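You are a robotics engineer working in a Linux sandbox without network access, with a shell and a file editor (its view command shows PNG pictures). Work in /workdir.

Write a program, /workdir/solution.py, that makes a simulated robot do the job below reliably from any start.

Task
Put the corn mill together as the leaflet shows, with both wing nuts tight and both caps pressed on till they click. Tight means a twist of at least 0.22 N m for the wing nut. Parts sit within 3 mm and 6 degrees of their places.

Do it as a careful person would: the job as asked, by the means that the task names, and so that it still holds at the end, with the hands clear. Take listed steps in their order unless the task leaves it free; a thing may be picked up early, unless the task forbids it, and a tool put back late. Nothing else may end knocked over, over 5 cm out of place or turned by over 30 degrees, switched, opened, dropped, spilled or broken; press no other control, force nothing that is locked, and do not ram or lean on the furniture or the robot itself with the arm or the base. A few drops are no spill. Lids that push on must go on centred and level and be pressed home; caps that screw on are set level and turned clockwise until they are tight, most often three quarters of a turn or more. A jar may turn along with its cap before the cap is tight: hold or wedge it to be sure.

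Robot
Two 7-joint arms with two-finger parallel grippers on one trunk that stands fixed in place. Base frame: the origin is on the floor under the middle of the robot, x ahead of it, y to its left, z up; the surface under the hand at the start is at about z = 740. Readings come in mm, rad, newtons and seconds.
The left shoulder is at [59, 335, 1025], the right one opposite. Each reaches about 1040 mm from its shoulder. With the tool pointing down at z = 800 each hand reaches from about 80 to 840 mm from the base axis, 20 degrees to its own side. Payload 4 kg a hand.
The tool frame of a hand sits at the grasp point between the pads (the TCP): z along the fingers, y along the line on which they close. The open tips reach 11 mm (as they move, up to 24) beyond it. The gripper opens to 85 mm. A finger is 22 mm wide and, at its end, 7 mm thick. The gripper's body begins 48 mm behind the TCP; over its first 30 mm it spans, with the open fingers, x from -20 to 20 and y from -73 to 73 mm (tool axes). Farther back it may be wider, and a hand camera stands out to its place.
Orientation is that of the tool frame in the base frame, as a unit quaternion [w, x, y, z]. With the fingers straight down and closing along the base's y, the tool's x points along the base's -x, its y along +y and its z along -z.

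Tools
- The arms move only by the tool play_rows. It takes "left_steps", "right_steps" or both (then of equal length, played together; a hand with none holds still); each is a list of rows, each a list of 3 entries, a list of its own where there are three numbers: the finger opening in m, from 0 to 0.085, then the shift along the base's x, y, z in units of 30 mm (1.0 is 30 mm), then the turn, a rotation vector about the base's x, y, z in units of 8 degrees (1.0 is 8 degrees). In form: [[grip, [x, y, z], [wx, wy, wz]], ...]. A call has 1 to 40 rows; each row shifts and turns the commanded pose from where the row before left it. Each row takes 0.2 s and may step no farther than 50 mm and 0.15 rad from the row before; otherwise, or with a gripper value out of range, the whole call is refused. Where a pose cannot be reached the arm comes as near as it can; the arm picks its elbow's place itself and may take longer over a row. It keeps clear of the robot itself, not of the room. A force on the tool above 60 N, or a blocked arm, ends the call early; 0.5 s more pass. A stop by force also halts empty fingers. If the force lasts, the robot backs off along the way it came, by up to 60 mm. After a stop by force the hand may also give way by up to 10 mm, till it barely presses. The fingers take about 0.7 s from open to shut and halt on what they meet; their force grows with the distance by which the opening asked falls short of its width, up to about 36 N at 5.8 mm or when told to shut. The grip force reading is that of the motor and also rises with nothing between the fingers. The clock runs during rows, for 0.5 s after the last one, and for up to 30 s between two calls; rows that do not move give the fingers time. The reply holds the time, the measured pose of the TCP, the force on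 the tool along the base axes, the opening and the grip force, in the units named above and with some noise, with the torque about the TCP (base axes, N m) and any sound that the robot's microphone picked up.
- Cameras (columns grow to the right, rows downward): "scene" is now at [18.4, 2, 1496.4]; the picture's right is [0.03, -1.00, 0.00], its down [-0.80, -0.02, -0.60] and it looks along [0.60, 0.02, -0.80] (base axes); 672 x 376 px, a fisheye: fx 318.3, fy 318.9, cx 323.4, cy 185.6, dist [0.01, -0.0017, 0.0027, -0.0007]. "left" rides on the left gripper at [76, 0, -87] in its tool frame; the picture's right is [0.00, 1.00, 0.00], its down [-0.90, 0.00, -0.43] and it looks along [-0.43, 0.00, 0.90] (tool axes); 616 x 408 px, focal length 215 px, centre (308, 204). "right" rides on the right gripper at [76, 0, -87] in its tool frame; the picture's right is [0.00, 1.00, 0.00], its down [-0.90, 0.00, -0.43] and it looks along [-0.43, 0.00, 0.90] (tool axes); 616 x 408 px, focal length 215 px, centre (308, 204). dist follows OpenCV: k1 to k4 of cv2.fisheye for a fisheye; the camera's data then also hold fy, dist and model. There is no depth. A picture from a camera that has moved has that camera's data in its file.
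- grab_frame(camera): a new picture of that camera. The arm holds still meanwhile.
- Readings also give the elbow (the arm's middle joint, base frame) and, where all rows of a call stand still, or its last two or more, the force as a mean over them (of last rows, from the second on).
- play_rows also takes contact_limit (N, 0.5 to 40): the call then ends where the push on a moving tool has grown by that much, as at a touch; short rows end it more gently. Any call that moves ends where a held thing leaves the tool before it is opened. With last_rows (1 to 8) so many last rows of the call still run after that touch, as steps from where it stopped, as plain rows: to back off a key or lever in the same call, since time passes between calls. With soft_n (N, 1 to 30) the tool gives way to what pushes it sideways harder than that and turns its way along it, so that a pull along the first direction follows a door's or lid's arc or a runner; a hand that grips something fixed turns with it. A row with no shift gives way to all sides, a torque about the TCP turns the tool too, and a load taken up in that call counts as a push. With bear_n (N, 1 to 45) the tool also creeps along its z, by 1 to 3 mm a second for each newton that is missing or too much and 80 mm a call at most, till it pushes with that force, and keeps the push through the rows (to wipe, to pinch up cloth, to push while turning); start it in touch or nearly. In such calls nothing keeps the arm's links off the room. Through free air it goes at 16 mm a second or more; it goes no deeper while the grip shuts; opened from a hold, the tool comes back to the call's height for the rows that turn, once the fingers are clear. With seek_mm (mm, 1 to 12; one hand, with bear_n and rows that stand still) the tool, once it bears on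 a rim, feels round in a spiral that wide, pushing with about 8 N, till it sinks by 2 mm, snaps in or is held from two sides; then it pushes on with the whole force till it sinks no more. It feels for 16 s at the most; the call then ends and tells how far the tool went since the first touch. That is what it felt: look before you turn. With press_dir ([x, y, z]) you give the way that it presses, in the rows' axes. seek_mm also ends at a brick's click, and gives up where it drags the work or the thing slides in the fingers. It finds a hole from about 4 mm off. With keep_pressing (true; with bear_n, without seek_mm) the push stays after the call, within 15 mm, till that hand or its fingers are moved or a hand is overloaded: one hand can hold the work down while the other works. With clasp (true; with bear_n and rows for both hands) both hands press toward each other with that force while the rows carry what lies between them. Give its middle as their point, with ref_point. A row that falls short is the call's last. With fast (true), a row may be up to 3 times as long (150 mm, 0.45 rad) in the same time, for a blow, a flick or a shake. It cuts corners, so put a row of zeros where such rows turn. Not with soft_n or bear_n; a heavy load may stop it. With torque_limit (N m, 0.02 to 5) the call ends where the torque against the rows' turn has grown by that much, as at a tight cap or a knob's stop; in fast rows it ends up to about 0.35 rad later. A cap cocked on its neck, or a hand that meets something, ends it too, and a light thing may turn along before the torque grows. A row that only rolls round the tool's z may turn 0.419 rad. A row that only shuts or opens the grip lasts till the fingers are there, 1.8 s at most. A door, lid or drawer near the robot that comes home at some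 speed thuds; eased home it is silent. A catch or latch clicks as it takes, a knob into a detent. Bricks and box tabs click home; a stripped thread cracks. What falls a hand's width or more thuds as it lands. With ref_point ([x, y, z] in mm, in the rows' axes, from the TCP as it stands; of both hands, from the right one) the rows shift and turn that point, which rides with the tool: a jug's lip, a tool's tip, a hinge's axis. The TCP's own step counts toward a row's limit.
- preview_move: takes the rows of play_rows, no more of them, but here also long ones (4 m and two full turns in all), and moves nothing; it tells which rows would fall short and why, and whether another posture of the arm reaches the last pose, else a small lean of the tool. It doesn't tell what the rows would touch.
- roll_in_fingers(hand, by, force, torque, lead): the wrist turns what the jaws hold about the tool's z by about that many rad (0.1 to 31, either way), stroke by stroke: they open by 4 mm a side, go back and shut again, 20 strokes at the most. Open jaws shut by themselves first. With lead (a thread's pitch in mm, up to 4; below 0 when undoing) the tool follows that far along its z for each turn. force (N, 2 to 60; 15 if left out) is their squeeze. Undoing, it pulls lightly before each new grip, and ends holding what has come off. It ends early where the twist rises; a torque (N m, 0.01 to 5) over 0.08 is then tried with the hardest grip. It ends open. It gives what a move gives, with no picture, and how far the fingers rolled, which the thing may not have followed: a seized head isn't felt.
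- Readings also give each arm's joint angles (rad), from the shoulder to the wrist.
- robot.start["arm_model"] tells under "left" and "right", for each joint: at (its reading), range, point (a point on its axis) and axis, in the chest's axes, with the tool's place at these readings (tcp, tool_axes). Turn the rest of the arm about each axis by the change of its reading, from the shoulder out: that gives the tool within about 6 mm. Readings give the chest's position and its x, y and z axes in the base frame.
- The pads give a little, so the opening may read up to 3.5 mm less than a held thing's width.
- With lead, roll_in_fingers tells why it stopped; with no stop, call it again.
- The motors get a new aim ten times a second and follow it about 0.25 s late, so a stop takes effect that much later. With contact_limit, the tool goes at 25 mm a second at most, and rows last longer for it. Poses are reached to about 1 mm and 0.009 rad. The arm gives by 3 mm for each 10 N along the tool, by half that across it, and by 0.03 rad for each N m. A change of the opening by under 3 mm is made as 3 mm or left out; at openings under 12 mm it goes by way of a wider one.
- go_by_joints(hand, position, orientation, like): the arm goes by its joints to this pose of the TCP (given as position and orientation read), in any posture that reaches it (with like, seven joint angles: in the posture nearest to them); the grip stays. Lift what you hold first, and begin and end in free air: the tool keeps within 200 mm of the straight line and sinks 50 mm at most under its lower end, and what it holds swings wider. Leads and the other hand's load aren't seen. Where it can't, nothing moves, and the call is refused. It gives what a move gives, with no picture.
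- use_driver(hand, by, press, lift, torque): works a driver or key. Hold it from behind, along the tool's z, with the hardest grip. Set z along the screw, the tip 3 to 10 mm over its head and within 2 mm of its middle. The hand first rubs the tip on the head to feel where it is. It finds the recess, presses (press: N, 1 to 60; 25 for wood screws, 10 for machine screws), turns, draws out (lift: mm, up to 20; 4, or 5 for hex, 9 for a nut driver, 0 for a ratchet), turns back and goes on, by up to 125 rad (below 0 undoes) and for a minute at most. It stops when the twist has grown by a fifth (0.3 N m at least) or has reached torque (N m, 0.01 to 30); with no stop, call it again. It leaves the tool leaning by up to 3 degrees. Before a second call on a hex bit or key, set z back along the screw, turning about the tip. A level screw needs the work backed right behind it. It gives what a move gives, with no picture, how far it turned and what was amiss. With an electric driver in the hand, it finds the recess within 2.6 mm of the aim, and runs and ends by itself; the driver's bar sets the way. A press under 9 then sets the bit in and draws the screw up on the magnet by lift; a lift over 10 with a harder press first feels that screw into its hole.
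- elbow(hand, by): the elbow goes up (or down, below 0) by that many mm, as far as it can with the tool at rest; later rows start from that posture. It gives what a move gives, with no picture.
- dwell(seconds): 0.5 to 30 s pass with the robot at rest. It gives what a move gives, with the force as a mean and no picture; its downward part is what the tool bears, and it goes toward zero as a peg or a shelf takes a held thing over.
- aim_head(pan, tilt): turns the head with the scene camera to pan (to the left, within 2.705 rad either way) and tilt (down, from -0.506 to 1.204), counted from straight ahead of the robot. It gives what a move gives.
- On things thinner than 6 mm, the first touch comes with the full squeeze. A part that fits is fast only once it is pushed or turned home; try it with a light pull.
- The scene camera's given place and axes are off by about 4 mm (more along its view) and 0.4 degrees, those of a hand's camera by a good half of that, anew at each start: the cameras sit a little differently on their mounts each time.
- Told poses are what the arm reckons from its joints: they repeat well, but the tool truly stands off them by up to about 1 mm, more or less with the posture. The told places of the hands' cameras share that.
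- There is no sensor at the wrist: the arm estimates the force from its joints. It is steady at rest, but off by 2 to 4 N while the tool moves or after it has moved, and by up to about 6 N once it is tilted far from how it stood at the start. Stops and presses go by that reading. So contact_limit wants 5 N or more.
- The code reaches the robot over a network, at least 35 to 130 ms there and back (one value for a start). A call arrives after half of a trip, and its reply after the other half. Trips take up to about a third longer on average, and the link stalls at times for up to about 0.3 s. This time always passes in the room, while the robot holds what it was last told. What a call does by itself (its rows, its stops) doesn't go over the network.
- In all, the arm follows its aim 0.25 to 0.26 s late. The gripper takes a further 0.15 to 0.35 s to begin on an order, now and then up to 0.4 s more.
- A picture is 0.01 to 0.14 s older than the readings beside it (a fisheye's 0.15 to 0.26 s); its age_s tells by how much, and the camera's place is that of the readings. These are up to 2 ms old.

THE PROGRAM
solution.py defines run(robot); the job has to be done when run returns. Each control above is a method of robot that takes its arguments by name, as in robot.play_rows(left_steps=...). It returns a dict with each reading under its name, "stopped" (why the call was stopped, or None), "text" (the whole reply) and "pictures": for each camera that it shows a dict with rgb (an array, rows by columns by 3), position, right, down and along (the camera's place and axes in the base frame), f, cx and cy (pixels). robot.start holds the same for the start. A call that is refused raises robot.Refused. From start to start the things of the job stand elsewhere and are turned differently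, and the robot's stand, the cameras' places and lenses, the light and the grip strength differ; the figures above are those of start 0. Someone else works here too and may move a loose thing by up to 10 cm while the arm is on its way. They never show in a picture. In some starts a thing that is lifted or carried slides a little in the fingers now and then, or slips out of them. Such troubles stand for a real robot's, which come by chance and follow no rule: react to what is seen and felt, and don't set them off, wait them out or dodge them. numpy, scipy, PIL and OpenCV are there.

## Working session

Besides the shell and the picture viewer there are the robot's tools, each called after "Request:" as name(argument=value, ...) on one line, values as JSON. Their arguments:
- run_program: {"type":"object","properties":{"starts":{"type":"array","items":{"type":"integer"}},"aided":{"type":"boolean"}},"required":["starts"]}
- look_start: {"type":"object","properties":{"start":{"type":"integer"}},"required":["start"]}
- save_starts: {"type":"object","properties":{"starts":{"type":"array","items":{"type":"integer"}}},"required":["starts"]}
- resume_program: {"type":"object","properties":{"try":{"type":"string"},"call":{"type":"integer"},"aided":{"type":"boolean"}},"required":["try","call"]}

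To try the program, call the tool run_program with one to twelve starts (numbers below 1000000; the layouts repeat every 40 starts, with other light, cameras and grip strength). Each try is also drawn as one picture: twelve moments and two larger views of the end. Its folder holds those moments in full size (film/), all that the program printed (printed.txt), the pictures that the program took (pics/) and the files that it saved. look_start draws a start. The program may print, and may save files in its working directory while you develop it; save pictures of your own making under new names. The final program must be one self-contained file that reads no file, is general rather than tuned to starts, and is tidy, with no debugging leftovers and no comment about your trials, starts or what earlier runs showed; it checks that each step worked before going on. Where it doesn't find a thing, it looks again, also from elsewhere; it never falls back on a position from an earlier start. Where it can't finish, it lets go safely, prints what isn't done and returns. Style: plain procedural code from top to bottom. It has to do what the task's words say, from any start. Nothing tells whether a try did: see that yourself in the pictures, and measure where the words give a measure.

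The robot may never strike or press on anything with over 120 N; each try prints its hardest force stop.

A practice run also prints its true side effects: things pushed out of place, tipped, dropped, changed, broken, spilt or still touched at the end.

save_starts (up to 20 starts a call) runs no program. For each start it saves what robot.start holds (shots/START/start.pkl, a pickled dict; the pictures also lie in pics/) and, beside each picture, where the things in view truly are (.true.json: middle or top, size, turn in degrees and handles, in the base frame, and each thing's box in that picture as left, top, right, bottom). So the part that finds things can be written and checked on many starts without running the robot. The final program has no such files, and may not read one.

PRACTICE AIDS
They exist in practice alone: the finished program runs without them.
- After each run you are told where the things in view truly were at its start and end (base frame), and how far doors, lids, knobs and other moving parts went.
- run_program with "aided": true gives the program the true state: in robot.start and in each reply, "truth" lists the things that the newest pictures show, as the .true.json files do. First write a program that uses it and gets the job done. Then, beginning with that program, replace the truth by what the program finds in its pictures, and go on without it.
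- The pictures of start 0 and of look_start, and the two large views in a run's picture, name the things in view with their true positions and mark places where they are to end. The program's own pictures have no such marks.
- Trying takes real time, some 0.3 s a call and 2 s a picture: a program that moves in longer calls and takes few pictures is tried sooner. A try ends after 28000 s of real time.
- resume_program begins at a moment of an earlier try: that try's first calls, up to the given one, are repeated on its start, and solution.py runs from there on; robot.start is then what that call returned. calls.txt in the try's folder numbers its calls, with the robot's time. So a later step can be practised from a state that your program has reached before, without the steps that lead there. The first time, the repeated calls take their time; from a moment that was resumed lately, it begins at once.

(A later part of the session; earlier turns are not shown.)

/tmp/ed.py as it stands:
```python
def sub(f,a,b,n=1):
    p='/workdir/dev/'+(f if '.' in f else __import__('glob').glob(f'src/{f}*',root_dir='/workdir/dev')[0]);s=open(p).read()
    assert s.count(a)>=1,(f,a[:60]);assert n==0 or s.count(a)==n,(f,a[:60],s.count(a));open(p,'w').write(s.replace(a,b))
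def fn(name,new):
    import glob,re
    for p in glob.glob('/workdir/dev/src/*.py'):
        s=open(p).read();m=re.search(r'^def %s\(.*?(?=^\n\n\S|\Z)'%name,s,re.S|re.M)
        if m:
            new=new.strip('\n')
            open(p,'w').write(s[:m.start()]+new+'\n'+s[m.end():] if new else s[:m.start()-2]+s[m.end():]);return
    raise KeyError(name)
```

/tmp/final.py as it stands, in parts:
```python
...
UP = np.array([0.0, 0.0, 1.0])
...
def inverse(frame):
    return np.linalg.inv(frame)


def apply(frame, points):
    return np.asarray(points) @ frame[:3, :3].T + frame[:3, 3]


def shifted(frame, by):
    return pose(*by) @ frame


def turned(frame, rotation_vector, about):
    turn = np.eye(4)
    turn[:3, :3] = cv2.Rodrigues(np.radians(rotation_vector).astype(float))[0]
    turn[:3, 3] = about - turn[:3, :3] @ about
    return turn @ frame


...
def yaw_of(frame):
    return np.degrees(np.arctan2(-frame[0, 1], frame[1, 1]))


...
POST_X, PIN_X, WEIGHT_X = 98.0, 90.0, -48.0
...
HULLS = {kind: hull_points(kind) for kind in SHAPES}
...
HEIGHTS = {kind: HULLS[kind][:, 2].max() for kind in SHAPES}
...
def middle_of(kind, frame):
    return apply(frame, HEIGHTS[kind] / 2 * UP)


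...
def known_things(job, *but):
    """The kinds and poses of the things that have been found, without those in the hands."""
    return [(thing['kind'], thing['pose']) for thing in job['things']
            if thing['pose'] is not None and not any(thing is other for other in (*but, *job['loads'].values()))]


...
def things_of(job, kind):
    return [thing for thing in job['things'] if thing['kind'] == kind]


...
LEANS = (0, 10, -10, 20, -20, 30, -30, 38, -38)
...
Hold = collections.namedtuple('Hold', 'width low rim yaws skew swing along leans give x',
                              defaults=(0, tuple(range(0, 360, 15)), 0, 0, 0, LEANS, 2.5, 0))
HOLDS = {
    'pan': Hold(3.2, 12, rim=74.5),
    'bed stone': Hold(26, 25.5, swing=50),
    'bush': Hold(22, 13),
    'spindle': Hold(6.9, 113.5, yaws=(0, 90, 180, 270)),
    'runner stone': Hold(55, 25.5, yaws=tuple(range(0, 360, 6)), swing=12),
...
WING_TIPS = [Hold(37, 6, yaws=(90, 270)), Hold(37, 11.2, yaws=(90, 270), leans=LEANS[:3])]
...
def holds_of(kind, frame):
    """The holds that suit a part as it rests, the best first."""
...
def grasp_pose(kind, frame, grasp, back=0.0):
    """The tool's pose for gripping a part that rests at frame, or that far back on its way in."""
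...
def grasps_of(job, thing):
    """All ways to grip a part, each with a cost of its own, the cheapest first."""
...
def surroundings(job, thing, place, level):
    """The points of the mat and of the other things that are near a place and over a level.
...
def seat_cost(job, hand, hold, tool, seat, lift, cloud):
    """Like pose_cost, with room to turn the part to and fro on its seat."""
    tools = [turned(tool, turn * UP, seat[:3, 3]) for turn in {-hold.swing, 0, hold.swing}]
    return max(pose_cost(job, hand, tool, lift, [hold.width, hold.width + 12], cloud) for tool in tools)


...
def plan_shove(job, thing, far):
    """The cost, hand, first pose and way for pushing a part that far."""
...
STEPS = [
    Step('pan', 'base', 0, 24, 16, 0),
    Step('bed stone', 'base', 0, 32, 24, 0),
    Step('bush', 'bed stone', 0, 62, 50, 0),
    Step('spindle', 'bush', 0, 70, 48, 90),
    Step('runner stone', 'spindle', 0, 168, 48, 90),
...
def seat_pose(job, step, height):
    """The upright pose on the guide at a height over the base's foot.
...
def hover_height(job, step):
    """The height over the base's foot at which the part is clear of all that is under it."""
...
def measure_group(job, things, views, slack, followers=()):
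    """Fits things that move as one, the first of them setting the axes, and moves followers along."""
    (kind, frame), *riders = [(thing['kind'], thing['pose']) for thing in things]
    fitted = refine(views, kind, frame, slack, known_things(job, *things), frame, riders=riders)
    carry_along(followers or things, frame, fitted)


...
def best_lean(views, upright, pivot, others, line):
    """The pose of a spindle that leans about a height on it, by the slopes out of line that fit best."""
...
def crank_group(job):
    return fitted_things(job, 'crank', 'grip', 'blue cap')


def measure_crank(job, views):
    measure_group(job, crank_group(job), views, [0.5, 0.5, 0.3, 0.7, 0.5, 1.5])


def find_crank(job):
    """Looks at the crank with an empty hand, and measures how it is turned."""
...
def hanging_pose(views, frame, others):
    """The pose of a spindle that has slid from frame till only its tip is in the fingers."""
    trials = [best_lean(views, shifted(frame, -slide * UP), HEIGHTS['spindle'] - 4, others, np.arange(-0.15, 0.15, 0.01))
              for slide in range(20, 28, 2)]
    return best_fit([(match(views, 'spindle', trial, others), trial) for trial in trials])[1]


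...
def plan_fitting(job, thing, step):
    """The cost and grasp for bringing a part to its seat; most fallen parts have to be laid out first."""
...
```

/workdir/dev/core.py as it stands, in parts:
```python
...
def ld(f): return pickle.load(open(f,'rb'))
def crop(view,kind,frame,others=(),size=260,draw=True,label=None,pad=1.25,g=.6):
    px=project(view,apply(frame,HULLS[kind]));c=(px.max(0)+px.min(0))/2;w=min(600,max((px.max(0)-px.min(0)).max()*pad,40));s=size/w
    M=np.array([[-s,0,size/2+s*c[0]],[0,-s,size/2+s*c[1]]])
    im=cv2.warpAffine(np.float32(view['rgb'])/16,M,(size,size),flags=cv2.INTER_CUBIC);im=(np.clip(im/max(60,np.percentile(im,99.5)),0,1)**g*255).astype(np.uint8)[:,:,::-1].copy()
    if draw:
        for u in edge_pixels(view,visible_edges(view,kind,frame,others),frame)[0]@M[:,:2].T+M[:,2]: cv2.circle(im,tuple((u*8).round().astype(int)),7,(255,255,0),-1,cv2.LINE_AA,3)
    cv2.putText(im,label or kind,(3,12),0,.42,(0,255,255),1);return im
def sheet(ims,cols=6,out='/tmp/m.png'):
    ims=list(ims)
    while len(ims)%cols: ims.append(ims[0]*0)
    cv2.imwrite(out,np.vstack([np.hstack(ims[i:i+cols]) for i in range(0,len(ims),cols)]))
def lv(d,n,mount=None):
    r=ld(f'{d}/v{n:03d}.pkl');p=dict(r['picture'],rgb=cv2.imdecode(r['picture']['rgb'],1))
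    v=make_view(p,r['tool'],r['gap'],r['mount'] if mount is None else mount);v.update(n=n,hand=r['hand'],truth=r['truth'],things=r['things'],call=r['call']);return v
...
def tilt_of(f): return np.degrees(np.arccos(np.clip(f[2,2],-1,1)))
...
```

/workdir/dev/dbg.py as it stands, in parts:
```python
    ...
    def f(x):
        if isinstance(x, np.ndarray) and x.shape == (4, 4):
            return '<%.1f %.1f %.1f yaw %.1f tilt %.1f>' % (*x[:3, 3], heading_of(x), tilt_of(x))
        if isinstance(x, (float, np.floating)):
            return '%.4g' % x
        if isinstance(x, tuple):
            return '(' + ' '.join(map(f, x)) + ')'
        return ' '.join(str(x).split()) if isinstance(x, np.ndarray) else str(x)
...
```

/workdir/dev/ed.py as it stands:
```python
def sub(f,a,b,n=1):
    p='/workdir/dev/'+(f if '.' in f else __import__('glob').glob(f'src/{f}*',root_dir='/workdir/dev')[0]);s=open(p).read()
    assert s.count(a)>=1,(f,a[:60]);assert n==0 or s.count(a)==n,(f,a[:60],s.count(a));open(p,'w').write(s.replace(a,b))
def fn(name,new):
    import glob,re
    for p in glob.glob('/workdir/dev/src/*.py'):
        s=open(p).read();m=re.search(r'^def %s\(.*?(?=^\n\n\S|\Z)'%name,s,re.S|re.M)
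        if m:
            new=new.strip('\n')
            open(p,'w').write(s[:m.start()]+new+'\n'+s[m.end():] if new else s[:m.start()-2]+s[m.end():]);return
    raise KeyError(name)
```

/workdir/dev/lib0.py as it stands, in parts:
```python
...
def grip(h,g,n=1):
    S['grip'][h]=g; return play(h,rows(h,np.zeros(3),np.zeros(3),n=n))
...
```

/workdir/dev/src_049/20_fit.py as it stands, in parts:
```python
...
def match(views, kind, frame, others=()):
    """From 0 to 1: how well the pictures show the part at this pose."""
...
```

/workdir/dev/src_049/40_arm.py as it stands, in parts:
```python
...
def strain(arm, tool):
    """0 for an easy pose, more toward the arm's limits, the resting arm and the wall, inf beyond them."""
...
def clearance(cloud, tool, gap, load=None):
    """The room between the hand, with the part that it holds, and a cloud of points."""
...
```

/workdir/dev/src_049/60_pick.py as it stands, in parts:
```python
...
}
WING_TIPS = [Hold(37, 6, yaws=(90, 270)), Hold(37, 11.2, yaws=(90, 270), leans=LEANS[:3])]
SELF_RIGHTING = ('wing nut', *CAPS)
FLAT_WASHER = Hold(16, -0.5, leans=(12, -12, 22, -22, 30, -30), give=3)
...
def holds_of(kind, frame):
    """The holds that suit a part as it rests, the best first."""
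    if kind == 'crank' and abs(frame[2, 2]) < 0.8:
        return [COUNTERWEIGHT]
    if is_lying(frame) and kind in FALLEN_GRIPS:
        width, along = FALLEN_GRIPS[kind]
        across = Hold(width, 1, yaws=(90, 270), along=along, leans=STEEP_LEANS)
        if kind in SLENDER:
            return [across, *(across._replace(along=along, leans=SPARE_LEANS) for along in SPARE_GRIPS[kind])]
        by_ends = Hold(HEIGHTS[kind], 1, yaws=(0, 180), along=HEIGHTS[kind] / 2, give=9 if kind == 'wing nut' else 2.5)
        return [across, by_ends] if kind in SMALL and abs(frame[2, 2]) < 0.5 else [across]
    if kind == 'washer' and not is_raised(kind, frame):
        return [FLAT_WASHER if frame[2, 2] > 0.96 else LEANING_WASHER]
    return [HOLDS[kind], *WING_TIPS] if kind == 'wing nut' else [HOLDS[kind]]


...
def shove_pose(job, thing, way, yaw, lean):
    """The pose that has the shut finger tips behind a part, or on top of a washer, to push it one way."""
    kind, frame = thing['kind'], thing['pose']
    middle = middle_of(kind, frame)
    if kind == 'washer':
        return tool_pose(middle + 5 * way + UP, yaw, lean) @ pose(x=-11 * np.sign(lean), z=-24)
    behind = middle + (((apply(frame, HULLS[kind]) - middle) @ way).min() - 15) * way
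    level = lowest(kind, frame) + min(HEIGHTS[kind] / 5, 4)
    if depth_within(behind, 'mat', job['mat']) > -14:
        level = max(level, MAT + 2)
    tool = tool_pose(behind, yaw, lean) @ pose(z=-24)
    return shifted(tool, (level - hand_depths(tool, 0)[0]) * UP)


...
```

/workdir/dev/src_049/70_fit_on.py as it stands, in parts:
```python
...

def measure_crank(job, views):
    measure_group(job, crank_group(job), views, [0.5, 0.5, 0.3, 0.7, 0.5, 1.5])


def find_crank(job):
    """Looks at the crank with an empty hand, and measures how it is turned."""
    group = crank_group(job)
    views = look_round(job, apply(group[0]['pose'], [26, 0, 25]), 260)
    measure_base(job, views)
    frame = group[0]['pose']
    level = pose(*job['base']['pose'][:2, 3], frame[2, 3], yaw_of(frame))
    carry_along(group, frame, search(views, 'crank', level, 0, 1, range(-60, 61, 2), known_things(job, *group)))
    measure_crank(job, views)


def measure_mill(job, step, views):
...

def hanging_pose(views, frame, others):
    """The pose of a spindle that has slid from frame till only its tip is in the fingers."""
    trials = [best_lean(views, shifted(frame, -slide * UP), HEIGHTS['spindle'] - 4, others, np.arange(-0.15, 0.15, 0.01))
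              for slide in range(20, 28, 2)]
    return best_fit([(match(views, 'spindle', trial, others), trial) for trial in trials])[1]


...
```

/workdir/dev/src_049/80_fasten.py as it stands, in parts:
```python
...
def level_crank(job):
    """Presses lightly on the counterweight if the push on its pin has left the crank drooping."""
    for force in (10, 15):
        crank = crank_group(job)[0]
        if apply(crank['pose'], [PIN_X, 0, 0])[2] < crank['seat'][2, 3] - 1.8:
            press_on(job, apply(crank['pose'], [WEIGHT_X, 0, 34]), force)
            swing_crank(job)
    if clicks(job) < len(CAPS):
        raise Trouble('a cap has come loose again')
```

View /workdir/runs/049_start26/film.png

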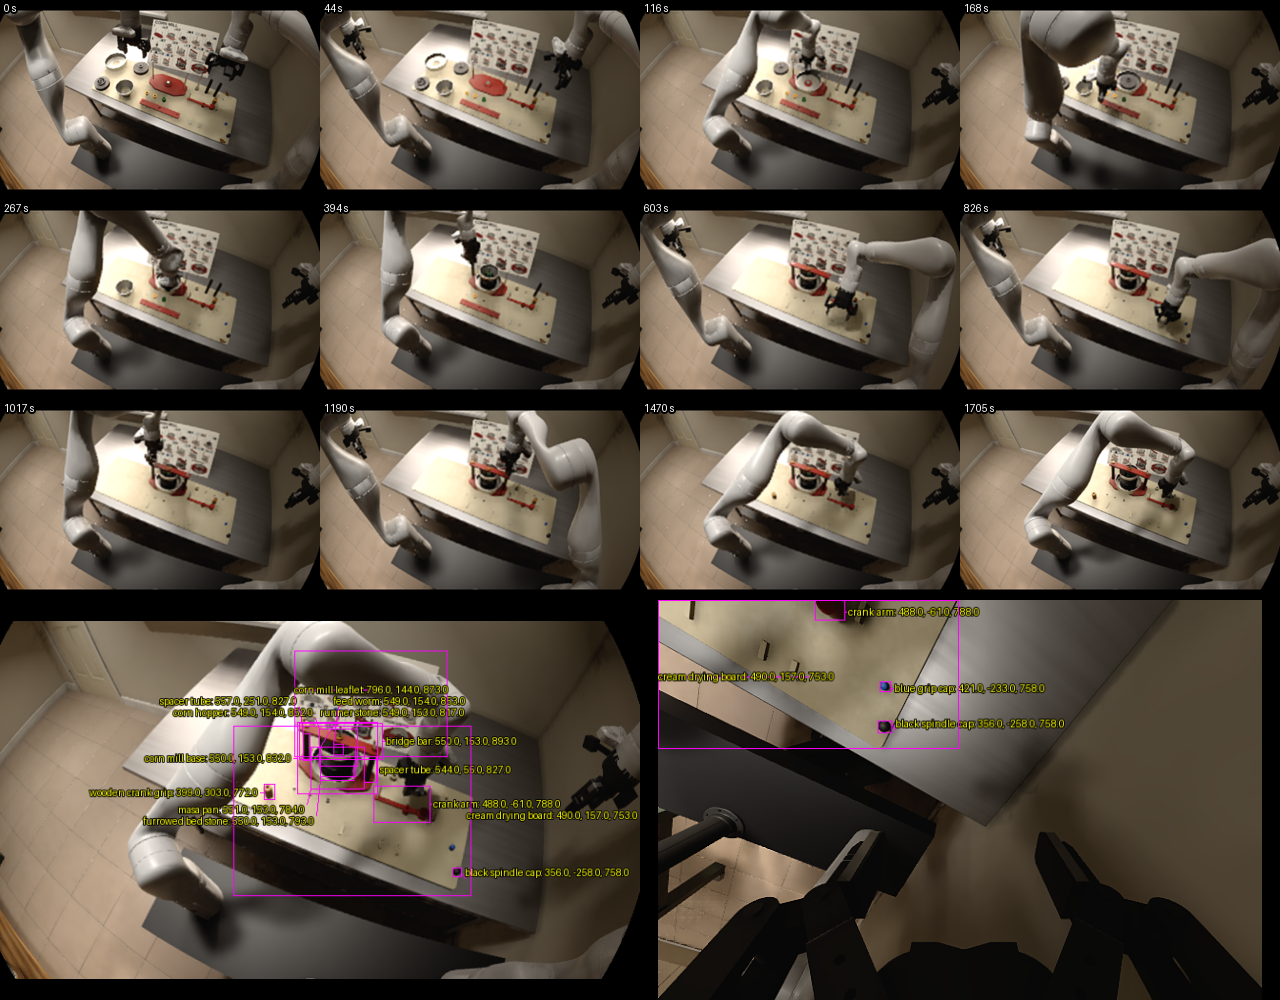

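```bash
cd /workdir/dev; sed -n 141,200p src/60_pick.py | grep -v DBG; sed -n 470,522p src/60_pick.py | grep -v DBG; grep -n "def checkpoint" -A10 dbg.py; ls ../runs/049_start26 | grep -v "^v[0-9]" | tr '\n' ' '; grep -n "^FIXTURES\|^RAILS" -A3 src/10_parts.py
```

```text
def pose_cost(job, hand, tool, lift, gaps, cloud):
    """How awkward it is to come straight down to a pose from lift above it; inf if impossible."""
    arm = job['arms'][hand]
    if hand_depths(tool, gaps[0])[2:].min() < MAT + 4 or not -67 < lean_of(tool) < 47:
        return np.inf
    cost = max(strain(arm, tool), strain(arm, shifted(tool, lift * UP)))
    if cost == np.inf:
        return cost
    room = min(clearance(cloud, shifted(tool, up * UP), gap) for gap in gaps for up in (0, 25, 60))
    if room < 0.5:
        return np.inf
    return cost + 12 / room + max(0, 20 - clearance(leaflet_cloud(job), tool, max(gaps))) / 6


def spins_of(kind, key):
    """The turns that a key allows (any, if it is 0), with their costs: the crank would have to be swung back."""
    return {spin: 10 + abs(wrap(spin)) / 30 if kind == 'crank' and spin else 0 for spin in range(0, 360, key or 15)}


def seat_cost(job, hand, hold, tool, seat, lift, cloud):
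    """Like pose_cost, with room to turn the part to and fro on its seat."""
    tools = [turned(tool, turn * UP, seat[:3, 3]) for turn in {-hold.swing, 0, hold.swing}]
    return max(pose_cost(job, hand, tool, lift, [hold.width, hold.width + 12], cloud) for tool in tools)


def cheapest(plans):
    return min(plans, key=lambda plan: plan[0])


def plan_grasp(job, thing, seat, spins, lift):
    """The cost, grasp and end pose of the easiest way to bring a part down from lift over seat, at one of the spins."""
    kind, frame = thing['kind'], thing['pose']
    hold = holds_of(kind, frame)[0]
    here, there = (surroundings(job, thing, place[:3, 3], floor_of(kind, place, hold) + max(hold.low - 1, 1)
                                - 5 * is_raised(kind, place)) for place in (frame, seat))
    if kind == 'crank':
        x, _, z = HULLS[kind].T
        here = np.vstack([here, apply(frame, HULLS[kind][(z > 25 * (not hold.x)) & (abs(x - hold.x) > 17)])])
    ends = [(turned(seat, spin * UP, middle_of(kind, seat)), cost) for spin, cost in spins.items()]
    best, placing = (np.inf, None, None), {}
    for picking, grasp in grasps_of(job, thing):
        if picking >= best[0]:
            break
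        hand, tool = grasp.hand, grasp_pose(kind, frame, grasp)
        hover = hover_of(kind, frame, grasp.hold) if grasp.hold.along else 60
        picking += pose_cost(job, hand, tool, hover, [grasp.hold.width, grasp.gap], here)
        for end, cost in ends if picking < best[0] else []:
            final = end @ inverse(frame) @ tool
            floor = lowest(kind, end) - 6 * is_raised(kind, end)
            if grasp.hold.along and grasp.side and hand_depths(final, grasp.hold.width)[0] < floor:
                continue
            name = (hand, grasp.hold, grasp.side, round(yaw_of(final) / 3), round(lean_of(final) / 2))
            if name not in placing:
                placing[name] = seat_cost(job, hand, grasp.hold, final, end, lift, there)
            cost += picking + placing[name] + abs(wrap(yaw_of(final) - yaw_of(tool))) / 900
            if cost < best[0]:
                best = (cost, grasp, end)
    return best

def plan_shove(job, thing, far):
    """The cost, hand, first pose and way for pushing a part that far."""
    kind, frame, plans = thing['kind'], thing['pose'], [(np.inf, None, None, None)]
    middle = middle_of(kind, frame)
    cloud = surroundings(job, thing, middle, lowest(kind, frame) + 1)
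    with_part = cloud if kind == 'washer' else np.vstack([cloud, apply(frame, HULLS[kind])])
    for heading in range(0, 360, 15):
        way = pose(yaw=heading)[:3, 0]
        rooms = [part_distance(kind, apply(inverse(frame), cloud - gone * way)).min(initial=30)
                 for gone in np.linspace(0, far, 6)]
        if min(rooms) < min(rooms[0], 0) - 1 or apply(inverse(job['mat']), middle + far * way)[1] < -195:
            continue
        for hand, yaw, lean in itertools.product(SIDES, range(0, 360, 90), (0, 25, -25, -40)):
            tool = shove_pose(job, thing, way, heading + yaw, lean)
            cost = pose_cost(job, hand, tool, 40, [0], with_part) + abs(lean) / 20 - rooms[-1] / 3
            if cost < cheapest(plans)[0]:
                plans.append((cost + pose_cost(job, hand, shifted(tool, far * way), 40, [0], cloud), hand, tool, way))
    return cheapest(plans)


def shove(job, thing):
    """Pushes a part that the fingers cannot get round toward the open."""
    _, hand, tool, way = plan_shove(job, thing, 35)
    if not hand:
        return
    use_hand(job, hand)
    if travel(job, hand, shifted(tool, 40 * UP), 0.0):
        blocked = descend(job, hand, tool)
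        if thing['kind'] == 'washer':
            bear(job, hand, 6, keep_pressing=True)
            bear(job, hand, 6, rows_along([shifted(tool, gone * way) for gone in range(0, 41, 5)], 0.0))
        elif not blocked:
            move(job, hand, shifted(tool, 40 * way), 5, contact_limit=12)
        rise(job, hand, 40)


def rearrange(job, thing):
    """Makes a part easier to take by laying it out, or else one of its neighbours."""
    others = [other for other in loose_near(job, middle_of(thing['kind'], thing['pose']), 110) if other is not thing]
    if not any(lay_out(job, mover) for mover in [thing, *others]):
        shove(job, thing)
        lose_sight(thing)
        raise Trouble(f"no hand can bring the {thing['kind']} to its place")


def clear_round_mill(job):
    """Lays out the parts that stand where the pan is to go, or too near for the fingers."""
    for _ in range(5):
        middle = job['base']['pose'][:3, 3]
        near = [thing for thing in loose_near(job, middle, RADII['pan'] + 18) if thing['kind'] in SMALL]
        if not any(lay_out(job, thing) for thing in near + loose_near(job, middle, RADII['pan'] + 5)):
            return
65:def checkpoint(job, step):
66-    i = job['done']
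67-    tag = '%d%s' % (i, 'h' if any(job['loads'].values()) else '')
68-    DBG[tag] = DBG.get(tag, 0) + 1
69-    note('== step', tag, step.kind, 'call', DBG['calls'], 't', DBG['t'])
70-    pickle.dump(({k: v for k, v in job.items() if k not in ('robot', 'reply')}, i, DBG['calls'], DBG['n']), open('ck%s%s.pkl' % (tag, '_%d' % DBG[tag] if DBG[tag] > 1 else ''), 'wb'))
arm.txt calls.txt ck0.pkl ck0h.pkl ck1.pkl ck10.pkl ck10h.pkl ck11.pkl ck11h.pkl ck12.pkl ck12_2.pkl ck12_3.pkl ck12h.pkl ck13.pkl ck13h.pkl ck14.pkl ck14h.pkl ck15.pkl ck15_2.pkl ck15_3.pkl ck15_4.pkl ck15_5.pkl ck15_6.pkl ck1h.pkl ck2.pkl ck2h.pkl ck3.pkl ck3h.pkl ck4.pkl ck4h.pkl ck5.pkl ck5h.pkl ck6.pkl ck6h.pkl ck7.pkl ck7h.pkl ck8.pkl ck8h.pkl ck9.pkl ck9h.pkl film film.png log.txt pics printed.txt solution.py 119:RAILS = [(-50, -170, 8, 44, 7), (90, -170, 8, 44, 7), (200, -170, 8, 30, 7), (250, -170, 8, 30, 7)]
120-SOCKET = (170, 50, 20, 20, 17)
121:FIXTURES = [*RAILS, (-85, -110, 7, 7, 9), (-35, -110, 7, 7, 9), (20, -110, 7, 7, 10), SOCKET,
122-            (230, 50, 7, 7, 11), (285, 50, 7, 7, 11), (335, 50, 7, 7, 10), (235, -30, 5, 5, 9),
123-            (320, -30, 8, 30, 15)]
124-
```

```bash
cd /workdir/dev; cat > a_.py <<'E'
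from core import *
job,i,_,_=ld('/workdir/runs/049_start26/ck15.pkl')
t=things_of(job,'crank')[0]; f=t['pose']; print(inverse(job['mat'])@f)
things_of(job,'grip')[0]['pose']=None
step=STEPS[15]; seat=seat_pose(job,step,step.seat); lift=hover_height(job,step)-step.seat
hold=holds_of('crank',f)[0]; print(hold)
here=surroundings(job,t,f[:3,3],f[2,3]+4); x,_,z=HULLS['crank'].T
own=apply(f,HULLS['crank'][(z>25)&(abs(x)>17)])
there=surroundings(job,t,seat[:3,3],seat[2,3]+4)
for c,g in grasps_of(job,t):
    if g.gap>31 or g.yaw%180: continue
    tool=grasp_pose('crank',f,g); arm=job['arms'][g.hand]
    r=[round(float(min(clearance(cl,shifted(tool,up*UP),gap) for gap in (22,g.gap) for up in (0,25,60))),1) for cl in (here,own)]
    sc=[round(float(seat_cost(job,g.hand,hold,turned(seat,s*UP,middle_of('crank',seat))@inverse(f)@tool,seat,lift,there)),1) for s in (0,90,180,270)]
    print(g.hand,g.yaw,g.lean,round(yaw_of(tool)),'strain',round(strain(arm,tool),1),r,sc)
E
python3 a_.py | sort; grep -n "def strain" -B22 -A14 src/40_arm.py; grep -n "def middle_of" -A3 src/*.py
```

```text
 [  0.     0.     0.     1.  ]]
 [  0.     0.     1.     0.  ]
 [ -0.01  -1.     0.   -47.85]
Hold(width=22, low=5, rim=0, yaws=(0, 180), skew=14, swing=10, along=0, leans=(0, 10, -10, 20, -20, 30, -30, 38, -38), give=2.5, x=0)
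[[ -1.     0.01   0.   235.84]
left 0 -10 87 strain 0.0 [-2.9, 16.3] [1.7, inf, 1.7, 1.8]
left 0 -20 87 strain 0.1 [-2.7, 14.1] [1.7, inf, 1.7, 1.9]
left 0 -30 87 strain 0.1 [-8.4, 11.4] [1.7, inf, 1.7, 3.9]
left 0 -38 87 strain 0.0 [-14.7, -2.1] [2.0, inf, 1.7, inf]
left 0 0 87 strain 0.0 [-3.4, 13.4] [1.7, inf, 1.7, 1.8]
left 0 10 87 strain 0.0 [-2.7, 12.8] [1.7, inf, 1.7, 1.8]
left 0 20 87 strain 1.3 [-2.4, 9.3] [1.7, inf, 1.7, 2.3]
left 0 30 87 strain inf [-2.4, 5.0] [1.7, 4.1, 1.7, inf]
left 0 38 87 strain inf [-2.7, 2.3] [1.7, inf, 2.0, inf]
left 180 -10 -93 strain 0.0 [-2.7, 12.8] [1.7, 1.8, 1.7, inf]
left 180 -20 -93 strain 1.3 [-2.4, 9.3] [1.7, 1.9, 1.7, inf]
left 180 -30 -93 strain inf [-2.4, 5.0] [1.7, 3.9, 1.7, inf]
left 180 -38 -93 strain inf [-2.7, 2.3] [1.7, inf, 2.0, inf]
left 180 0 -93 strain 0.0 [-3.4, 13.4] [1.7, 1.8, 1.7, inf]
left 180 10 -93 strain 0.0 [-2.9, 16.3] [1.7, 1.8, 1.7, inf]
left 180 20 -93 strain 0.1 [-3.9, 10.0] [1.7, 2.3, 1.7, inf]
left 180 30 -93 strain 0.1 [-16.1, 7.0] [1.7, inf, 1.7, 4.1]
left 180 38 -93 strain 0.0 [-16.7, -2.1] [2.0, inf, 1.7, inf]
right 0 -10 87 strain 0.0 [-2.9, 16.3] [2.8, inf, inf, 3.4]
right 0 -20 87 strain 0.0 [-2.7, 14.1] [1.7, inf, inf, 1.8]
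right 0 -30 87 strain 0.0 [-8.4, 11.4] [1.7, inf, inf, 1.8]
right 0 -38 87 strain 0.0 [-14.7, -2.1] [1.8, inf, inf, 1.8]
right 0 0 87 strain 0.0 [-3.4, 13.4] [inf, inf, inf, inf]
right 0 10 87 strain 0.2 [-2.7, 12.8] [inf, 3.4, 2.8, inf]
right 0 20 87 strain 0.5 [-2.4, 9.3] [inf, 1.8, 1.7, inf]
right 0 30 87 strain 0.2 [-2.4, 5.0] [inf, 1.8, 1.7, inf]
right 0 38 87 strain 0.0 [-2.7, 2.3] [inf, 1.8, 1.8, inf]
right 180 -10 -93 strain 0.2 [-2.7, 12.8] [inf, 3.4, 2.8, inf]
right 180 -20 -93 strain 0.5 [-2.4, 9.3] [inf, 1.8, 1.7, inf]
right 180 -30 -93 strain 0.2 [-2.4, 5.0] [inf, 1.8, 1.7, inf]
right 180 -38 -93 strain 0.0 [-2.7, 2.3] [inf, 1.8, 1.8, inf]
right 180 0 -93 strain 0.0 [-3.4, 13.4] [inf, inf, inf, inf]
right 180 10 -93 strain 0.0 [-2.9, 16.3] [2.8, inf, inf, 3.4]
right 180 20 -93 strain 0.0 [-3.9, 10.0] [1.7, inf, inf, 1.8]
right 180 30 -93 strain 0.0 [-16.1, 7.0] [1.7, inf, inf, 1.8]
right 180 38 -93 strain 0.0 [-16.7, -2.1] [1.8, inf, inf, 1.8]
55-    return tool[:3, 3] - arm['hand'] * tool[:3, 2] - arm['shoulder']
56-
57-
58-def to_elbow(arm, wrist):
59-    """The way from the shoulder to the elbow when that is as high as it can be."""
60-    along = (arm['upper'] ** 2 - arm['fore'] ** 2 + wrist @ wrist) / (2 * length(wrist))
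61-    upward = unit(np.cross(wrist, np.cross(UP, wrist)))
62-    return along * unit(wrist) + np.sqrt(max(arm['upper'] ** 2 - along ** 2, 1)) * upward
63-
64-
65-def posture(arm, tool):
66-    """The arm's spare reach, and its wrist's twist, bend and roll with the elbow up."""
67-    wrist = to_wrist(arm, tool)
68-    spare = arm['upper'] + arm['fore'] - length(wrist)
69-    forearm = unit(wrist - to_elbow(arm, wrist))
70-    hinge = unit(np.cross(forearm, tool[:3, 2]))
71-    twist = np.arccos(hinge @ unit(np.cross(UP, wrist)))
72-    bend = np.arccos(forearm @ tool[:3, 2])
73-    roll = np.arctan2(-hinge @ tool[:3, 0], hinge @ tool[:3, 1])
74-    return spare, np.degrees(twist), np.degrees(bend), wrap(np.degrees(roll) - 180)
75-
76-
77:def strain(arm, tool):
78-    """0 for an easy pose, more toward the arm's limits, the resting arm and the wall, inf beyond them."""
79-    wrist = to_wrist(arm, tool)
80-    if not 265 < length(wrist) < arm['upper'] + arm['fore'] - 9:
81-        return np.inf
82-    spare, twist, bend, roll = posture(arm, tool)
83-    apart = length((arm['neighbour'] - arm['shoulder'] - wrist)[:, :2]).min()
84-    out = abs((np.array([arm['shoulder'] + wrist, tool[:3, 3]]) - arm['mat'][:3, 3]) @ arm['mat'][:3, 0]).max()
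85-    if twist > 95 or not 12 < bend < 111 or abs(roll) > 170 or apart < 195 or out > ROOM:
86-        return np.inf
87-    nearness = [(50 - spare) / 25, (spare - 420) / 40, (40 - bend) / 15, (bend - 100) / 10, (twist - 78) / 6,
88-                (abs(roll) - 150) / 20, (280 - apart) / 50, (out - ROOM + 40) / 25]
89-    return float((np.maximum(nearness, 0) ** 2).sum())
90-
91-
src/10_parts.py:267:def middle_of(kind, frame):
src/10_parts.py-268-    return apply(frame, HEIGHTS[kind] / 2 * UP)
src/10_parts.py-269-
src/10_parts.py-270-
```

```bash
cd /workdir/dev; cat > a_.py <<'E'
from ed import *
sub('60', '''    return [HOLDS[kind], *WING_TIPS] if kind == 'wing nut' else [HOLDS[kind]]
''', '''    return [HOLDS[kind], *SPARE_HOLDS.get(kind, [])]
''')
sub('60', '''WING_TIPS = [Hold(37, 6, yaws=(90, 270)), Hold(37, 11.2, yaws=(90, 270), leans=LEANS[:3])]
''', '''# For a part that stands too near a peg: by the wing tips, or higher up.
SPARE_HOLDS = {'wing nut': [Hold(37, 6, yaws=(90, 270)), Hold(37, 11.2, yaws=(90, 270), leans=LEANS[:3])],
               'crank': [HOLDS['crank']._replace(low=12.5)], 'worm': [HOLDS['worm']._replace(low=18)]}
''')
sub('60', '''    behind = middle + (((apply(frame, HULLS[kind]) - middle) @ way).min() - 15) * way
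''', '''    points = apply(frame, HULLS[kind]) - middle
    behind = middle + ((points[abs(points @ np.cross(UP, way)) < 12] @ way).min() - 15) * way
''')
fn('hanging_pose', '''def hanging_pose(views, frame, others):
    """The pose of a spindle that has slid from frame till only its tip is in the fingers."""
    line, tip = np.arange(-0.15, 0.15, 0.01), HEIGHTS['spindle'] - 4
    trials = [best_lean(views, shifted(frame, -slide * UP), tip, others, line) for slide in range(20, 28, 2)]
    return max(trials, key=lambda trial: match(views, 'spindle', trial, others))
''')
E
python3 a_.py; grep -n WING_TIPS src/*; grep -n "^def refine(" -A32 src/20_fit.py; grep -n "^def look_round" -A14 src/*.py | cut -d- -f3- ; cat > a_.py <<'E'
from core import *
job,i,_,_=ld('/workdir/runs/049_start26/ck15.pkl')
t=things_of(job,'crank')[0]
print(plan_fitting(job,t,STEPS[15]))
c,h,tool,way=plan_shove(job,t,35); print(c,h,tool[:3,3],way)
E
python3 a_.py; for s in 27 28 29 30 31 32 33 34 35 36 37; do echo $s $(grep -c "heard: pop" ../runs/049_start$s/log.txt) $(grep "measured crank" ../runs/049_start$s/log.txt | tail -1) $(awk '/== step 18h/{p=1} p&&/pressed/{printf "%s ", $2}' ../runs/049_start$s/log.txt); done
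```

```text
163:def refine(views, kind, frame, slack, others=(), axes=None, reaches=(4, 3, 2, 2, 1.5, 1.5), riders=()):
164-    """Fits the pose; slack tells how freely it shifts along and turns about the axes."""
165-    axes = pose(*frame[:3, 3]) if axes is None else axes
166-    basis = np.kron(np.eye(2), axes[:3, :3]) * slack
167-    group = [(name, inverse(frame) @ place) for name, place in [(kind, frame), *riders]]
168-    moved = np.zeros(6)
169-    for step, reach in enumerate(reaches):
170-        if step % 3 == 0:
171-            edges = [group_edges(view, group, frame, others) for view in views]
172-        equations = [edge_equations(view, shown, frame, axes[:3, 3], reach)
173-                     for view, shown in zip(views, edges)]
174-        a = np.vstack([rows for rows, _ in equations]) @ basis
175-        b = np.concatenate([values for _, values in equations])
176-        change = np.linalg.solve(a.T @ a + np.eye(6), a.T @ b - moved)
177-        moved += change
178-        change = basis @ change
179-        frame = shifted(turned(frame, change[3:], axes[:3, 3]), change[:3])
180-    return frame
181-
182-
183-def search(views, kind, frame, span, step, turns=(0,), others=(), lifts=(0,), blur=1.2):
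184-    """The best pose on a level grid of shifts round frame, with turns about the vertical and lifts."""
185-    line = np.arange(-span, span + 0.01, step)
186-    shifts = np.array(list(itertools.product(line, line, lifts)))
187-    best = (-np.inf, frame)
188-    for turn in turns:
189-        trial = turned(frame, turn * UP, middle_of(kind, frame))
190-        edges = [visible_edges(view, kind, trial, others) for view in views]
191-        edges = [shown[::len(shown) // 150 + 1] for shown in edges]
192-        scores = sum(edge_scores(view, shown, trial, shifts, blur) for view, shown in zip(views, edges))
193-        scores = scores / max(sum(map(len, edges)), 12)
194-        if scores.max() > best[0]:
195-            best = (scores.max(), shifted(trial, shifts[scores.argmax()]))
src/50_survey.py:25:def look_round(job, target, distance):
    """Views of a point of the mill, slantwise from two sides that are about at a right angle."""
    views, side = [], 45
    for hand, _ in itertools.product(hands_in_turn(job), range(2)):
        if len(views) < 2:
            side = (yaw_of(views[0]['tool']) if views else side) + 90
            yaws = SIDES[hand] * (side + np.array([0, 180, -20, 160, 20, 200]))
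            views += look_at(job, hand, target, distance, yaws, (40, 25))
    if not views:
        raise Trouble('no hand gets a view of the mill')
    return views


def facing_robot(frame):
    """Of a pose and its half turn, the one whose x points to the robot's right."""
[np.float64(9.359422499678658), Grasp(hand='left', hold=Hold(width=22, low=12.5, rim=0, yaws=(0, 180), skew=14, swing=10, along=0, leans=(0, 10, -10, 20, -20, 30, -30, 38, -38), give=2.5, x=0), yaw=180, lean=-10, side=0, gap=42)]
-1.9676122751369112 right [520.84 -87.95 780.11] [-0.97  0.26 -0.  ]
27 1 measured crank 231 [-0.32 -1.74 -1.17] <0.8 -0.0 160.5 yaw 0.4 tilt 0.8> 0.44 10 15 10 15 20 25 10 15 20 10 15 20 25
28 0 measured crank 186 [-0.95 -1.08 -1.11] <0.0 -0.4 159.7 yaw 1.8 tilt 0.6> 0.44 10 15
29 1 measured crank 174 [ 1.8 -1.28 -1.31] <0.3 -0.6 159.9 yaw -0.3 tilt 0.8> 0.45 10 15 20 25 10 15 20
30 0 measured crank 176 [ 2.04 -0.39 -0.09] <0.2 -0.7 159.7 yaw 0.4 tilt 0.4> 0.46 10 15 20
31 0 measured crank 185 [ 0.09 -1.24 -0.78] <0.6 -0.7 159.2 yaw 2.0 tilt 0.6> 0.46 10 15 20 10
32 2 measured crank 234 [-1.28 -0.06 -0.77] <-0.6 -0.4 159.6 yaw 2.5 tilt 0.6> 0.47 10 15 20 25 10 15 20
33 0 measured crank 217 [ 3.01 -1.02 -1.02] <0.2 -0.2 160.1 yaw -0.2 tilt 0.8> 0.42 10 15
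34 1 measured crank 181 [-3.54 -0.15 0.14] <-0.0 -0.4 160.2 yaw 2.3 tilt 0.0> 0.46 10 15 20 25 10 15 20 25
35 1 measured crank 174 [-1.73 0.67 0.1 ] <-0.7 -0.1 159.6 yaw 0.4 tilt 0.4> 0.43 10 15 20 10 15
36 0 measured crank 193 [ 3.49 -0.8 -0.85] <0.1 0.1 159.6 yaw 0.3 tilt 0.6> 0.41 10 15 20
37 1 measured crank 178 [-0.97 0.63 -0.29] <-0.8 -0.6 159.8 yaw 0.3 tilt 0.3> 0.46 10 15 20 25 10 15 20 25
```

```bash
cd /workdir/dev; cat > a_.py <<'E'
from core import *
T={27:(231,523,-10,950),28:(186,588,13,952),29:(174,580,5,952),30:(176,554,-13,953),31:(185,513,-52,953),32:(234,475,38,953),33:(217,474,68,953),34:(181,471,-34,953),35:(174,531,76,953),36:(193,617,-18,953),37:(178,583,52,954)}
ims=[]
for s,(n,*tr) in T.items():
    d=f'/workdir/runs/049_start{s}'; vs=[lv(d,n-1),lv(d,n)]
    job=ld(d+'/ck18h.pkl')[0]; job['loads']={'left':None,'right':None}
    for t,u in zip(job['things'],vs[1]['things']): t['pose']=u['pose']; t['fitted']=True
    look_round=lambda *a: vs
    import core; core.look_round=look_round
    find_crank(job); g=crank_group(job); names=[t['kind'] for t in g]; grip=things_of(job,'grip')[0]
    def err(): return apply(grip['pose'],22*UP)-tr
    a=err(); keep=[t['pose'] for t in g]; out=[a]
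    for slack in ([0.7,0.7,0.3,1,3,1.5],[1.5,1.5,1,2,4,2]):
        measure_group(job,g,vs,slack); out.append(err())
        if slack[0]>1 and s in (27,37):
            for v in vs: ims.append(crop(v,'crank',g[0]['pose'],known_things(job,g[0]),size=380))
        for t,p in zip(g,keep): t['pose']=p
    gg=[grip,things_of(job,'blue cap')[0]]
    measure_group(job,gg,vs,[3,3,3,0,0,0]); out.append(err())
    print(s,tr[2],*[o.round(1) for o in out])
sheet(ims,4)
E
python3 a_.py
```

```text
27 950 [-0.4  0.7  1.7] [ 0.2 -0.1 -0.5] [ 0.2 -0.1 -0.5] [ 0.1  0.2 -0.2]
28 952 [ 0.7 -0.6  0.2] [ 0.7 -0.6 -0.2] [ 0.7 -0.6 -0.2] [ 0.9 -0.2 -0.3]
29 952 [ 0.7 -0.3  0.4] [ 0.8 -0.4  0.2] [ 0.8 -0.4  0.4] [ 1.  -0.1  0.4]
30 953 [-0.6  1.1  0.8] [-0.3  1.   0.5] [-0.4  1.   0.6] [-0.4  1.1  0.3]
31 953 [0.9 0.9 0. ] [ 0.8  0.9 -0. ] [ 0.8  0.8 -0. ] [ 0.8  1.  -0.5]
32 953 [ 0.1  0.2 -1.1] [ 0.   0.2 -1.4] [ 0.   0.2 -1.4] [ 0.1  0.2 -1.4]
33 953 [-1.   1.1 -0.5] [-0.8  1.1 -0.8] [-0.8  1.1 -0.7] [-0.7  1.1 -0.4]
34 953 [ 1.6 -0.3 -0.7] [ 1.2 -0.2 -0.8] [ 1.1 -0.2 -0.9] [ 1.  -0.  -0.9]
35 953 [-0.  -0.9 -0.1] [ 0.1 -0.5  0.1] [ 0.1 -0.5 -0. ] [0.3 0.1 0.7]
36 953 [0.2 0.5 0.3] [ 0.5  0.3 -0.2] [ 0.5  0.3 -0.2] [0.5 0.1 0. ]
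37 954 [-0.4 -0.2 -0.4] [-0.4 -0.2 -0.6] [-0.4 -0.2 -0.6] [-0.3  0.1 -0.6]
```

View /tmp/m.png

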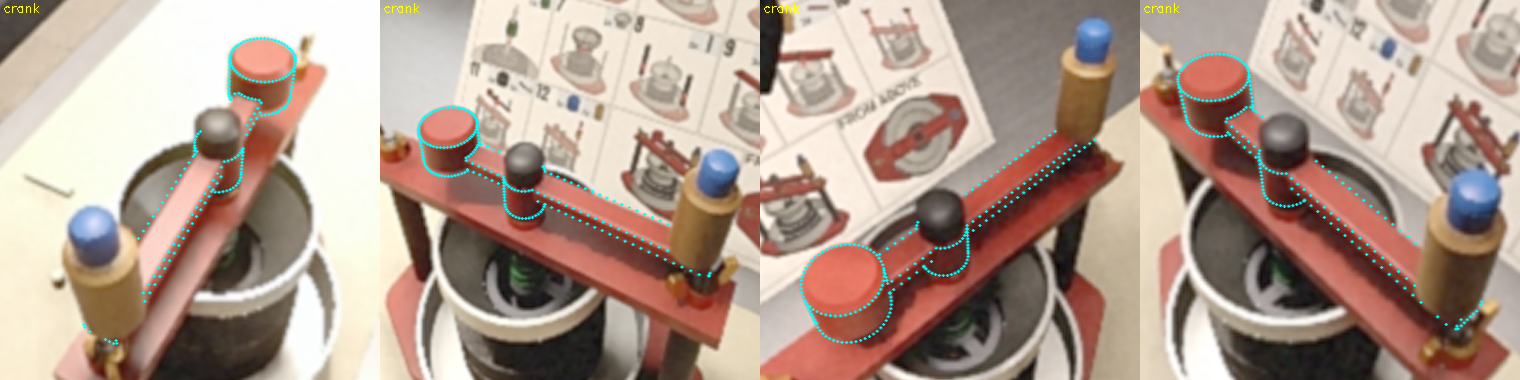

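```bash
cd /workdir/dev; cat > a_.py <<'E'
from ed import *
fn('measure_crank', '''def measure_crank(job, views, droop=0.5):
    measure_group(job, crank_group(job), views, [0.5, 0.5, 0.3, 0.7, droop, 1.5])
''')
sub('70', '''known_things(job, *group)))
    measure_crank(job, views)
''', '''known_things(job, *group)))
    for droop in (0.5, 3):
        measure_crank(job, views, droop)
''')
sub('70','and measures how it is turned."""','and measures how it is turned and how it droops."""')
sub('80', '''    for force in (10, 15):
        crank = crank_group(job)[0]
        if apply(crank['pose'], [PIN_X, 0, 0])[2] < crank['seat'][2, 3] - 1.8:''', '''    for force, droop in ((10, 2), (15, 2.7)):
        crank = crank_group(job)[0]
        if apply(crank['pose'], [PIN_X, 0, 0])[2] < crank['seat'][2, 3] - droop:''')
E
python3 a_.py; X='plan \|sight\|    #' W=150 ./sl 049_start32 '== step 3 ' 45; echo ------;  X='plan \|sight\|    #' W=150 ./sl 049_start26 '== step 12 ' 25
```

```text
== step 3 spindle call 100 t 185.8
   gripped spindle 37 7 moved [-0.88 0.34 -0. ] held [ -0.53 0.01 137.4 ] 0.55
== step 3h spindle call 109 t 197.6
   load 38 slide -15.5 gain 0.1 
   lower 48 -> 63.8 [0.65 1.41]
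   lower 48 -> 63.7 [0.65 1.71]
   load 39 slide -15.5 gain 0.09 
   sought 62.7 [1.14 2.29]
   lower 48 -> 62.4 [1.8 0.74]
   load 40 slide -15 gain 0.09 
   sought 61.4 [3.44 0.76]
   lower 48 -> 61.4 [3.64 1.32]
   load 41 slide -14 gain 0.1 
   sought 60.2 [5.02 2.02]
   load 42 slide -12.5 gain 0.16 
   lower 48 -> 81.5 [-0.04 1.78]
   load 43 slide -10.5 gain 0.13 
   sought 80.2 [0.07 0.48]
   lower 48 -> 79.6 [2.01 0.52]
   load 44 slide -10 gain 0.2 SLID
   sought 69.4 [1.66 0.18]
   lower 48 -> 69.4 [ 1.71 -0.13]
   load 45 slide 1 gain 0 
   sought 68.3 [2.7 0.2]
TROUBLE the spindle does not go down 46
   load 47 slide 2.5 gain 0.03 
== step 3 spindle call 143 t 347.3
   seek spindle [525.91 -37.59 750. ] [49, 50, 51] (0.7058 <606.3 68.2 744.5 yaw -2.3 tilt 87.2>) (0.5615 <637.7 -99.3 766.2 yaw -166.4 tilt 100.2>)
      closer [52, 53, 54] 0.6584 <617.2 67.6 745.1 yaw -7.6 tilt 89.2> 0.8369 <600.1 -62.9 747.5 yaw 176.7 tilt 90.9>
   gripped spindle 57 10 moved [ 0.42 0.11 -0.5 ] held [-57.63 0.34 31.28] 0.51
   load 58 slide -4.5 gain 0.02 
   gripped spindle 61 10 moved [0.43 0.5 0.32] held [-42.86 0.17 57.33] 0.57
== step 3h spindle call 185 t 464.6
TROUBLE the spindle slipped out of the fingers 62
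== step 3 spindle call 188 t 468.3
   seek spindle [ 337.69 -204.48 750. ] [63, 64, 65] (0.8505 <288.2 -278.9 755.3 yaw 133.0 tilt 89.5>)
      closer [66, 67, 68] 1.153 <288.0 -279.3 757.1 yaw 133.1 tilt 90.8> 1.153 <288.0 -279.3 757.1 yaw 133.1 tilt 90.8>
   gripped spindle 71 10 moved [ 0. -0.73 0.89] held [-42.59 0.39 58.07] 0.53
== step 3h spindle call 211 t 532.7
   load 72 slide -0.5 gain 0 
   lower 48 -> 50.2 [0.68 0.02]
   load 73 slide 0.5 gain 0 
   home 74 1.368
== step 4 runner stone call 221 t 548.6
   lean [75, 76] [0.8 0.27] 0.3522 0.3367
------
== step 12 washer call 299 t 551.5
   shove washer -9.305 left <359.7 -33.7 782.8 yaw -135.0 tilt 180.0> [ 0.71 -0.71 -0. ]
TROUBLE no hand can bring the washer to its place 102
== step 12 washer call 312 t 575.6
   seek washer [356.18 -30.15 750. ] [103, 104, 105] (1.325 <378.8 -48.9 750.0 yaw 0.0>)
      closer [106, 107, 108] 0.8858 <379.0 -48.4 750.0 yaw 0.0> 0.8858 <379.0 -48.4 750.0 yaw 0.0>
   nip 8.7
   left 111 0.294 <373.8 -41.1 750.0 yaw 0.0>
   missed washer 36.5 [-0.45 0.44 15.77] 112
   nip 8.4
   left 115 1.558 <381.3 -50.0 750.0 yaw 0.0>
   nip 11.6
   left 116 1.602 <381.1 -50.9 750.0 yaw 0.0>
   nip 11.6
   left 117 1.596 <380.4 -51.5 750.0 yaw 0.0>
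   nip 8.7
   left 118 1.603 <380.4 -51.5 750.0 yaw 0.0>
   nip 11.6
   left 119 1.592 <381.7 -49.9 750.0 yaw 0.0>
   missed washer 24.3 [ 1.92 -1.69 0.37] 120
   seek washer [381.7 -49.89 750. ] [121, 122, 123] (1.369 <381.7 -50.2 750.0 yaw 0.0>)
      closer [124, 125, 126] 0.9055 <381.9 -50.0 750.0 yaw 0.0> 0.9055 <381.9 -50.0 750.0 yaw 0.0>
   nip 14.4
   gripped washer 129 14.4 moved [ 0.34 -0.01 0. ] held [-9.45 0.12 24.49] 0.24
TROUBLE the washer slipped out of the fingers 130
```

```bash
cd /workdir/dev; cat > a_.py <<'E'
from core import *
d='/workdir/runs/049_start32'; ims=[]
t=[t for t in ld(f'{d}/v038.pkl')['things'] if t['kind']=='spindle'][0]
line=np.arange(-0.15, 0.15, 0.01)
for n in (37,38,39,40,42,43,45,47):
    v=lv(d,n); f0=v['tool']@t['held']
    tr=[best_lean([v],shifted(f0,-s*UP),113.5+s+6,[],line) for s in range(0,30,2)]
    sc=[match([v],'spindle',f,[]) for f in tr]; f=tr[np.argmax(sc)]
    print(n,v['gap'],np.round(sc,2),(f-f0)[:3,3],tilt_of(f)); print('      ',np.round([match([v],'spindle',shifted(f0,-s*UP),[]) for s in range(0,30,2)],2))
    ims.append(crop(v,'spindle',f,size=370,pad=1.3))
sheet(ims,4)
E
python3 a_.py; sed -n 132,133p src/10_parts.py; for d in ../runs/0[3-4]*; do awk '/^== step/{on=($3=="3h")} on && /load/{printf "%s/%s ", $4,$6; exit}' $d/log.txt 2>/dev/null; done
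```

```text
37 7.0 [0.6  0.53 0.48 0.49 0.49 0.51 0.48 0.47 0.47 0.5  0.51 0.53 0.55 0.53 0.5 ] [0.   2.39 0.02] 1.132417600484244
       [0.55 0.47 0.4  0.42 0.41 0.39 0.38 0.34 0.36 0.38 0.39 0.4  0.38 0.34 0.34]
38 6.7 [0.33 0.3  0.3  0.29 0.27 0.3  0.32 0.38 0.43 0.42 0.37 0.39 0.39 0.37 0.39] [ -1.35  10.83 -15.61] 4.357409432345189
       [0.29 0.24 0.24 0.24 0.27 0.3  0.32 0.36 0.41 0.36 0.31 0.34 0.32 0.32 0.32]
39 6.7 [0.39 0.39 0.38 0.34 0.35 0.38 0.4  0.46 0.49 0.44 0.42 0.44 0.44 0.44 0.46] [ -2.71   5.42 -15.84] 2.765796414577171
       [0.33 0.32 0.29 0.23 0.23 0.24 0.27 0.33 0.38 0.32 0.27 0.27 0.26 0.25 0.26]
40 6.7 [0.41 0.41 0.39 0.36 0.39 0.41 0.44 0.5  0.5  0.42 0.41 0.44 0.43 0.46 0.45] [ -2.67  -0.   -13.97] 1.2570563276765494
       [0.18 0.16 0.12 0.07 0.1  0.14 0.17 0.22 0.24 0.1  0.09 0.1  0.1  0.12 0.13]
42 7.0 [0.28 0.27 0.26 0.29 0.31 0.34 0.42 0.41 0.36 0.35 0.35 0.4  0.4  0.39 0.38] [ -5.26   1.31 -11.88] 2.4906609565485494
       [-0.04 -0.05 -0.05 -0.03  0.    0.06  0.12  0.09  0.04  0.03  0.06  0.1   0.1   0.1   0.12]
43 7.0 [0.31 0.29 0.25 0.25 0.29 0.33 0.36 0.35 0.35 0.35 0.35 0.36 0.35 0.35 0.37] [ -5.89   7.37 -27.63] 4.056130769454325
       [-0.02 -0.05 -0.04 -0.    0.02  0.13  0.14  0.07  0.07  0.09  0.11  0.13  0.15  0.15  0.14]
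45 7.0 [0.33 0.35 0.38 0.39 0.44 0.47 0.4  0.39 0.39 0.41 0.42 0.4  0.39 0.41 0.42] [-2.59 -1.29 -9.97] 1.253583688221433
       [0.13 0.13 0.15 0.18 0.26 0.27 0.21 0.2  0.23 0.24 0.23 0.19 0.16 0.18 0.21]
47 6.7 [0.44 0.43 0.49 0.52 0.59 0.51 0.48 0.48 0.48 0.49 0.49 0.49 0.48 0.49 0.51] [-1.27 -2.55 -7.97] 1.3365046168443422
       [0.36 0.4  0.41 0.47 0.53 0.43 0.4  0.43 0.42 0.43 0.42 0.4  0.35 0.37 0.38]
    'spindle': [rod(4.9, 0, 110), block(12, 12, 20, 37.5), block(7, 7, 110, 132.5),
                rod(2.8, 132.5, 143.5)],
-0.5/0 1/0 0/0 -1/0 0.5/0 -0.5/0 -1/0 -0.5/0 -0.5/0 -15.5/0.07 1/0 -0.5/0 0.5/0 -0.5/0 -0.5/0 0/0 0/0 0/0 0/0 -0.5/0 1/0 0/0 0.5/0 0.5/0 1/0 -9/0.08 -0.5/0 0.5/0 -0.5/0 1/0 -0.5/0 0/0 -2/0.03 -0.5/0 1/0 -3.5/0.04 0/0 1/0 -0.5/0 -15.5/0.1 0/0 1/0 0.5/0 -0.5/0 0/0 
```

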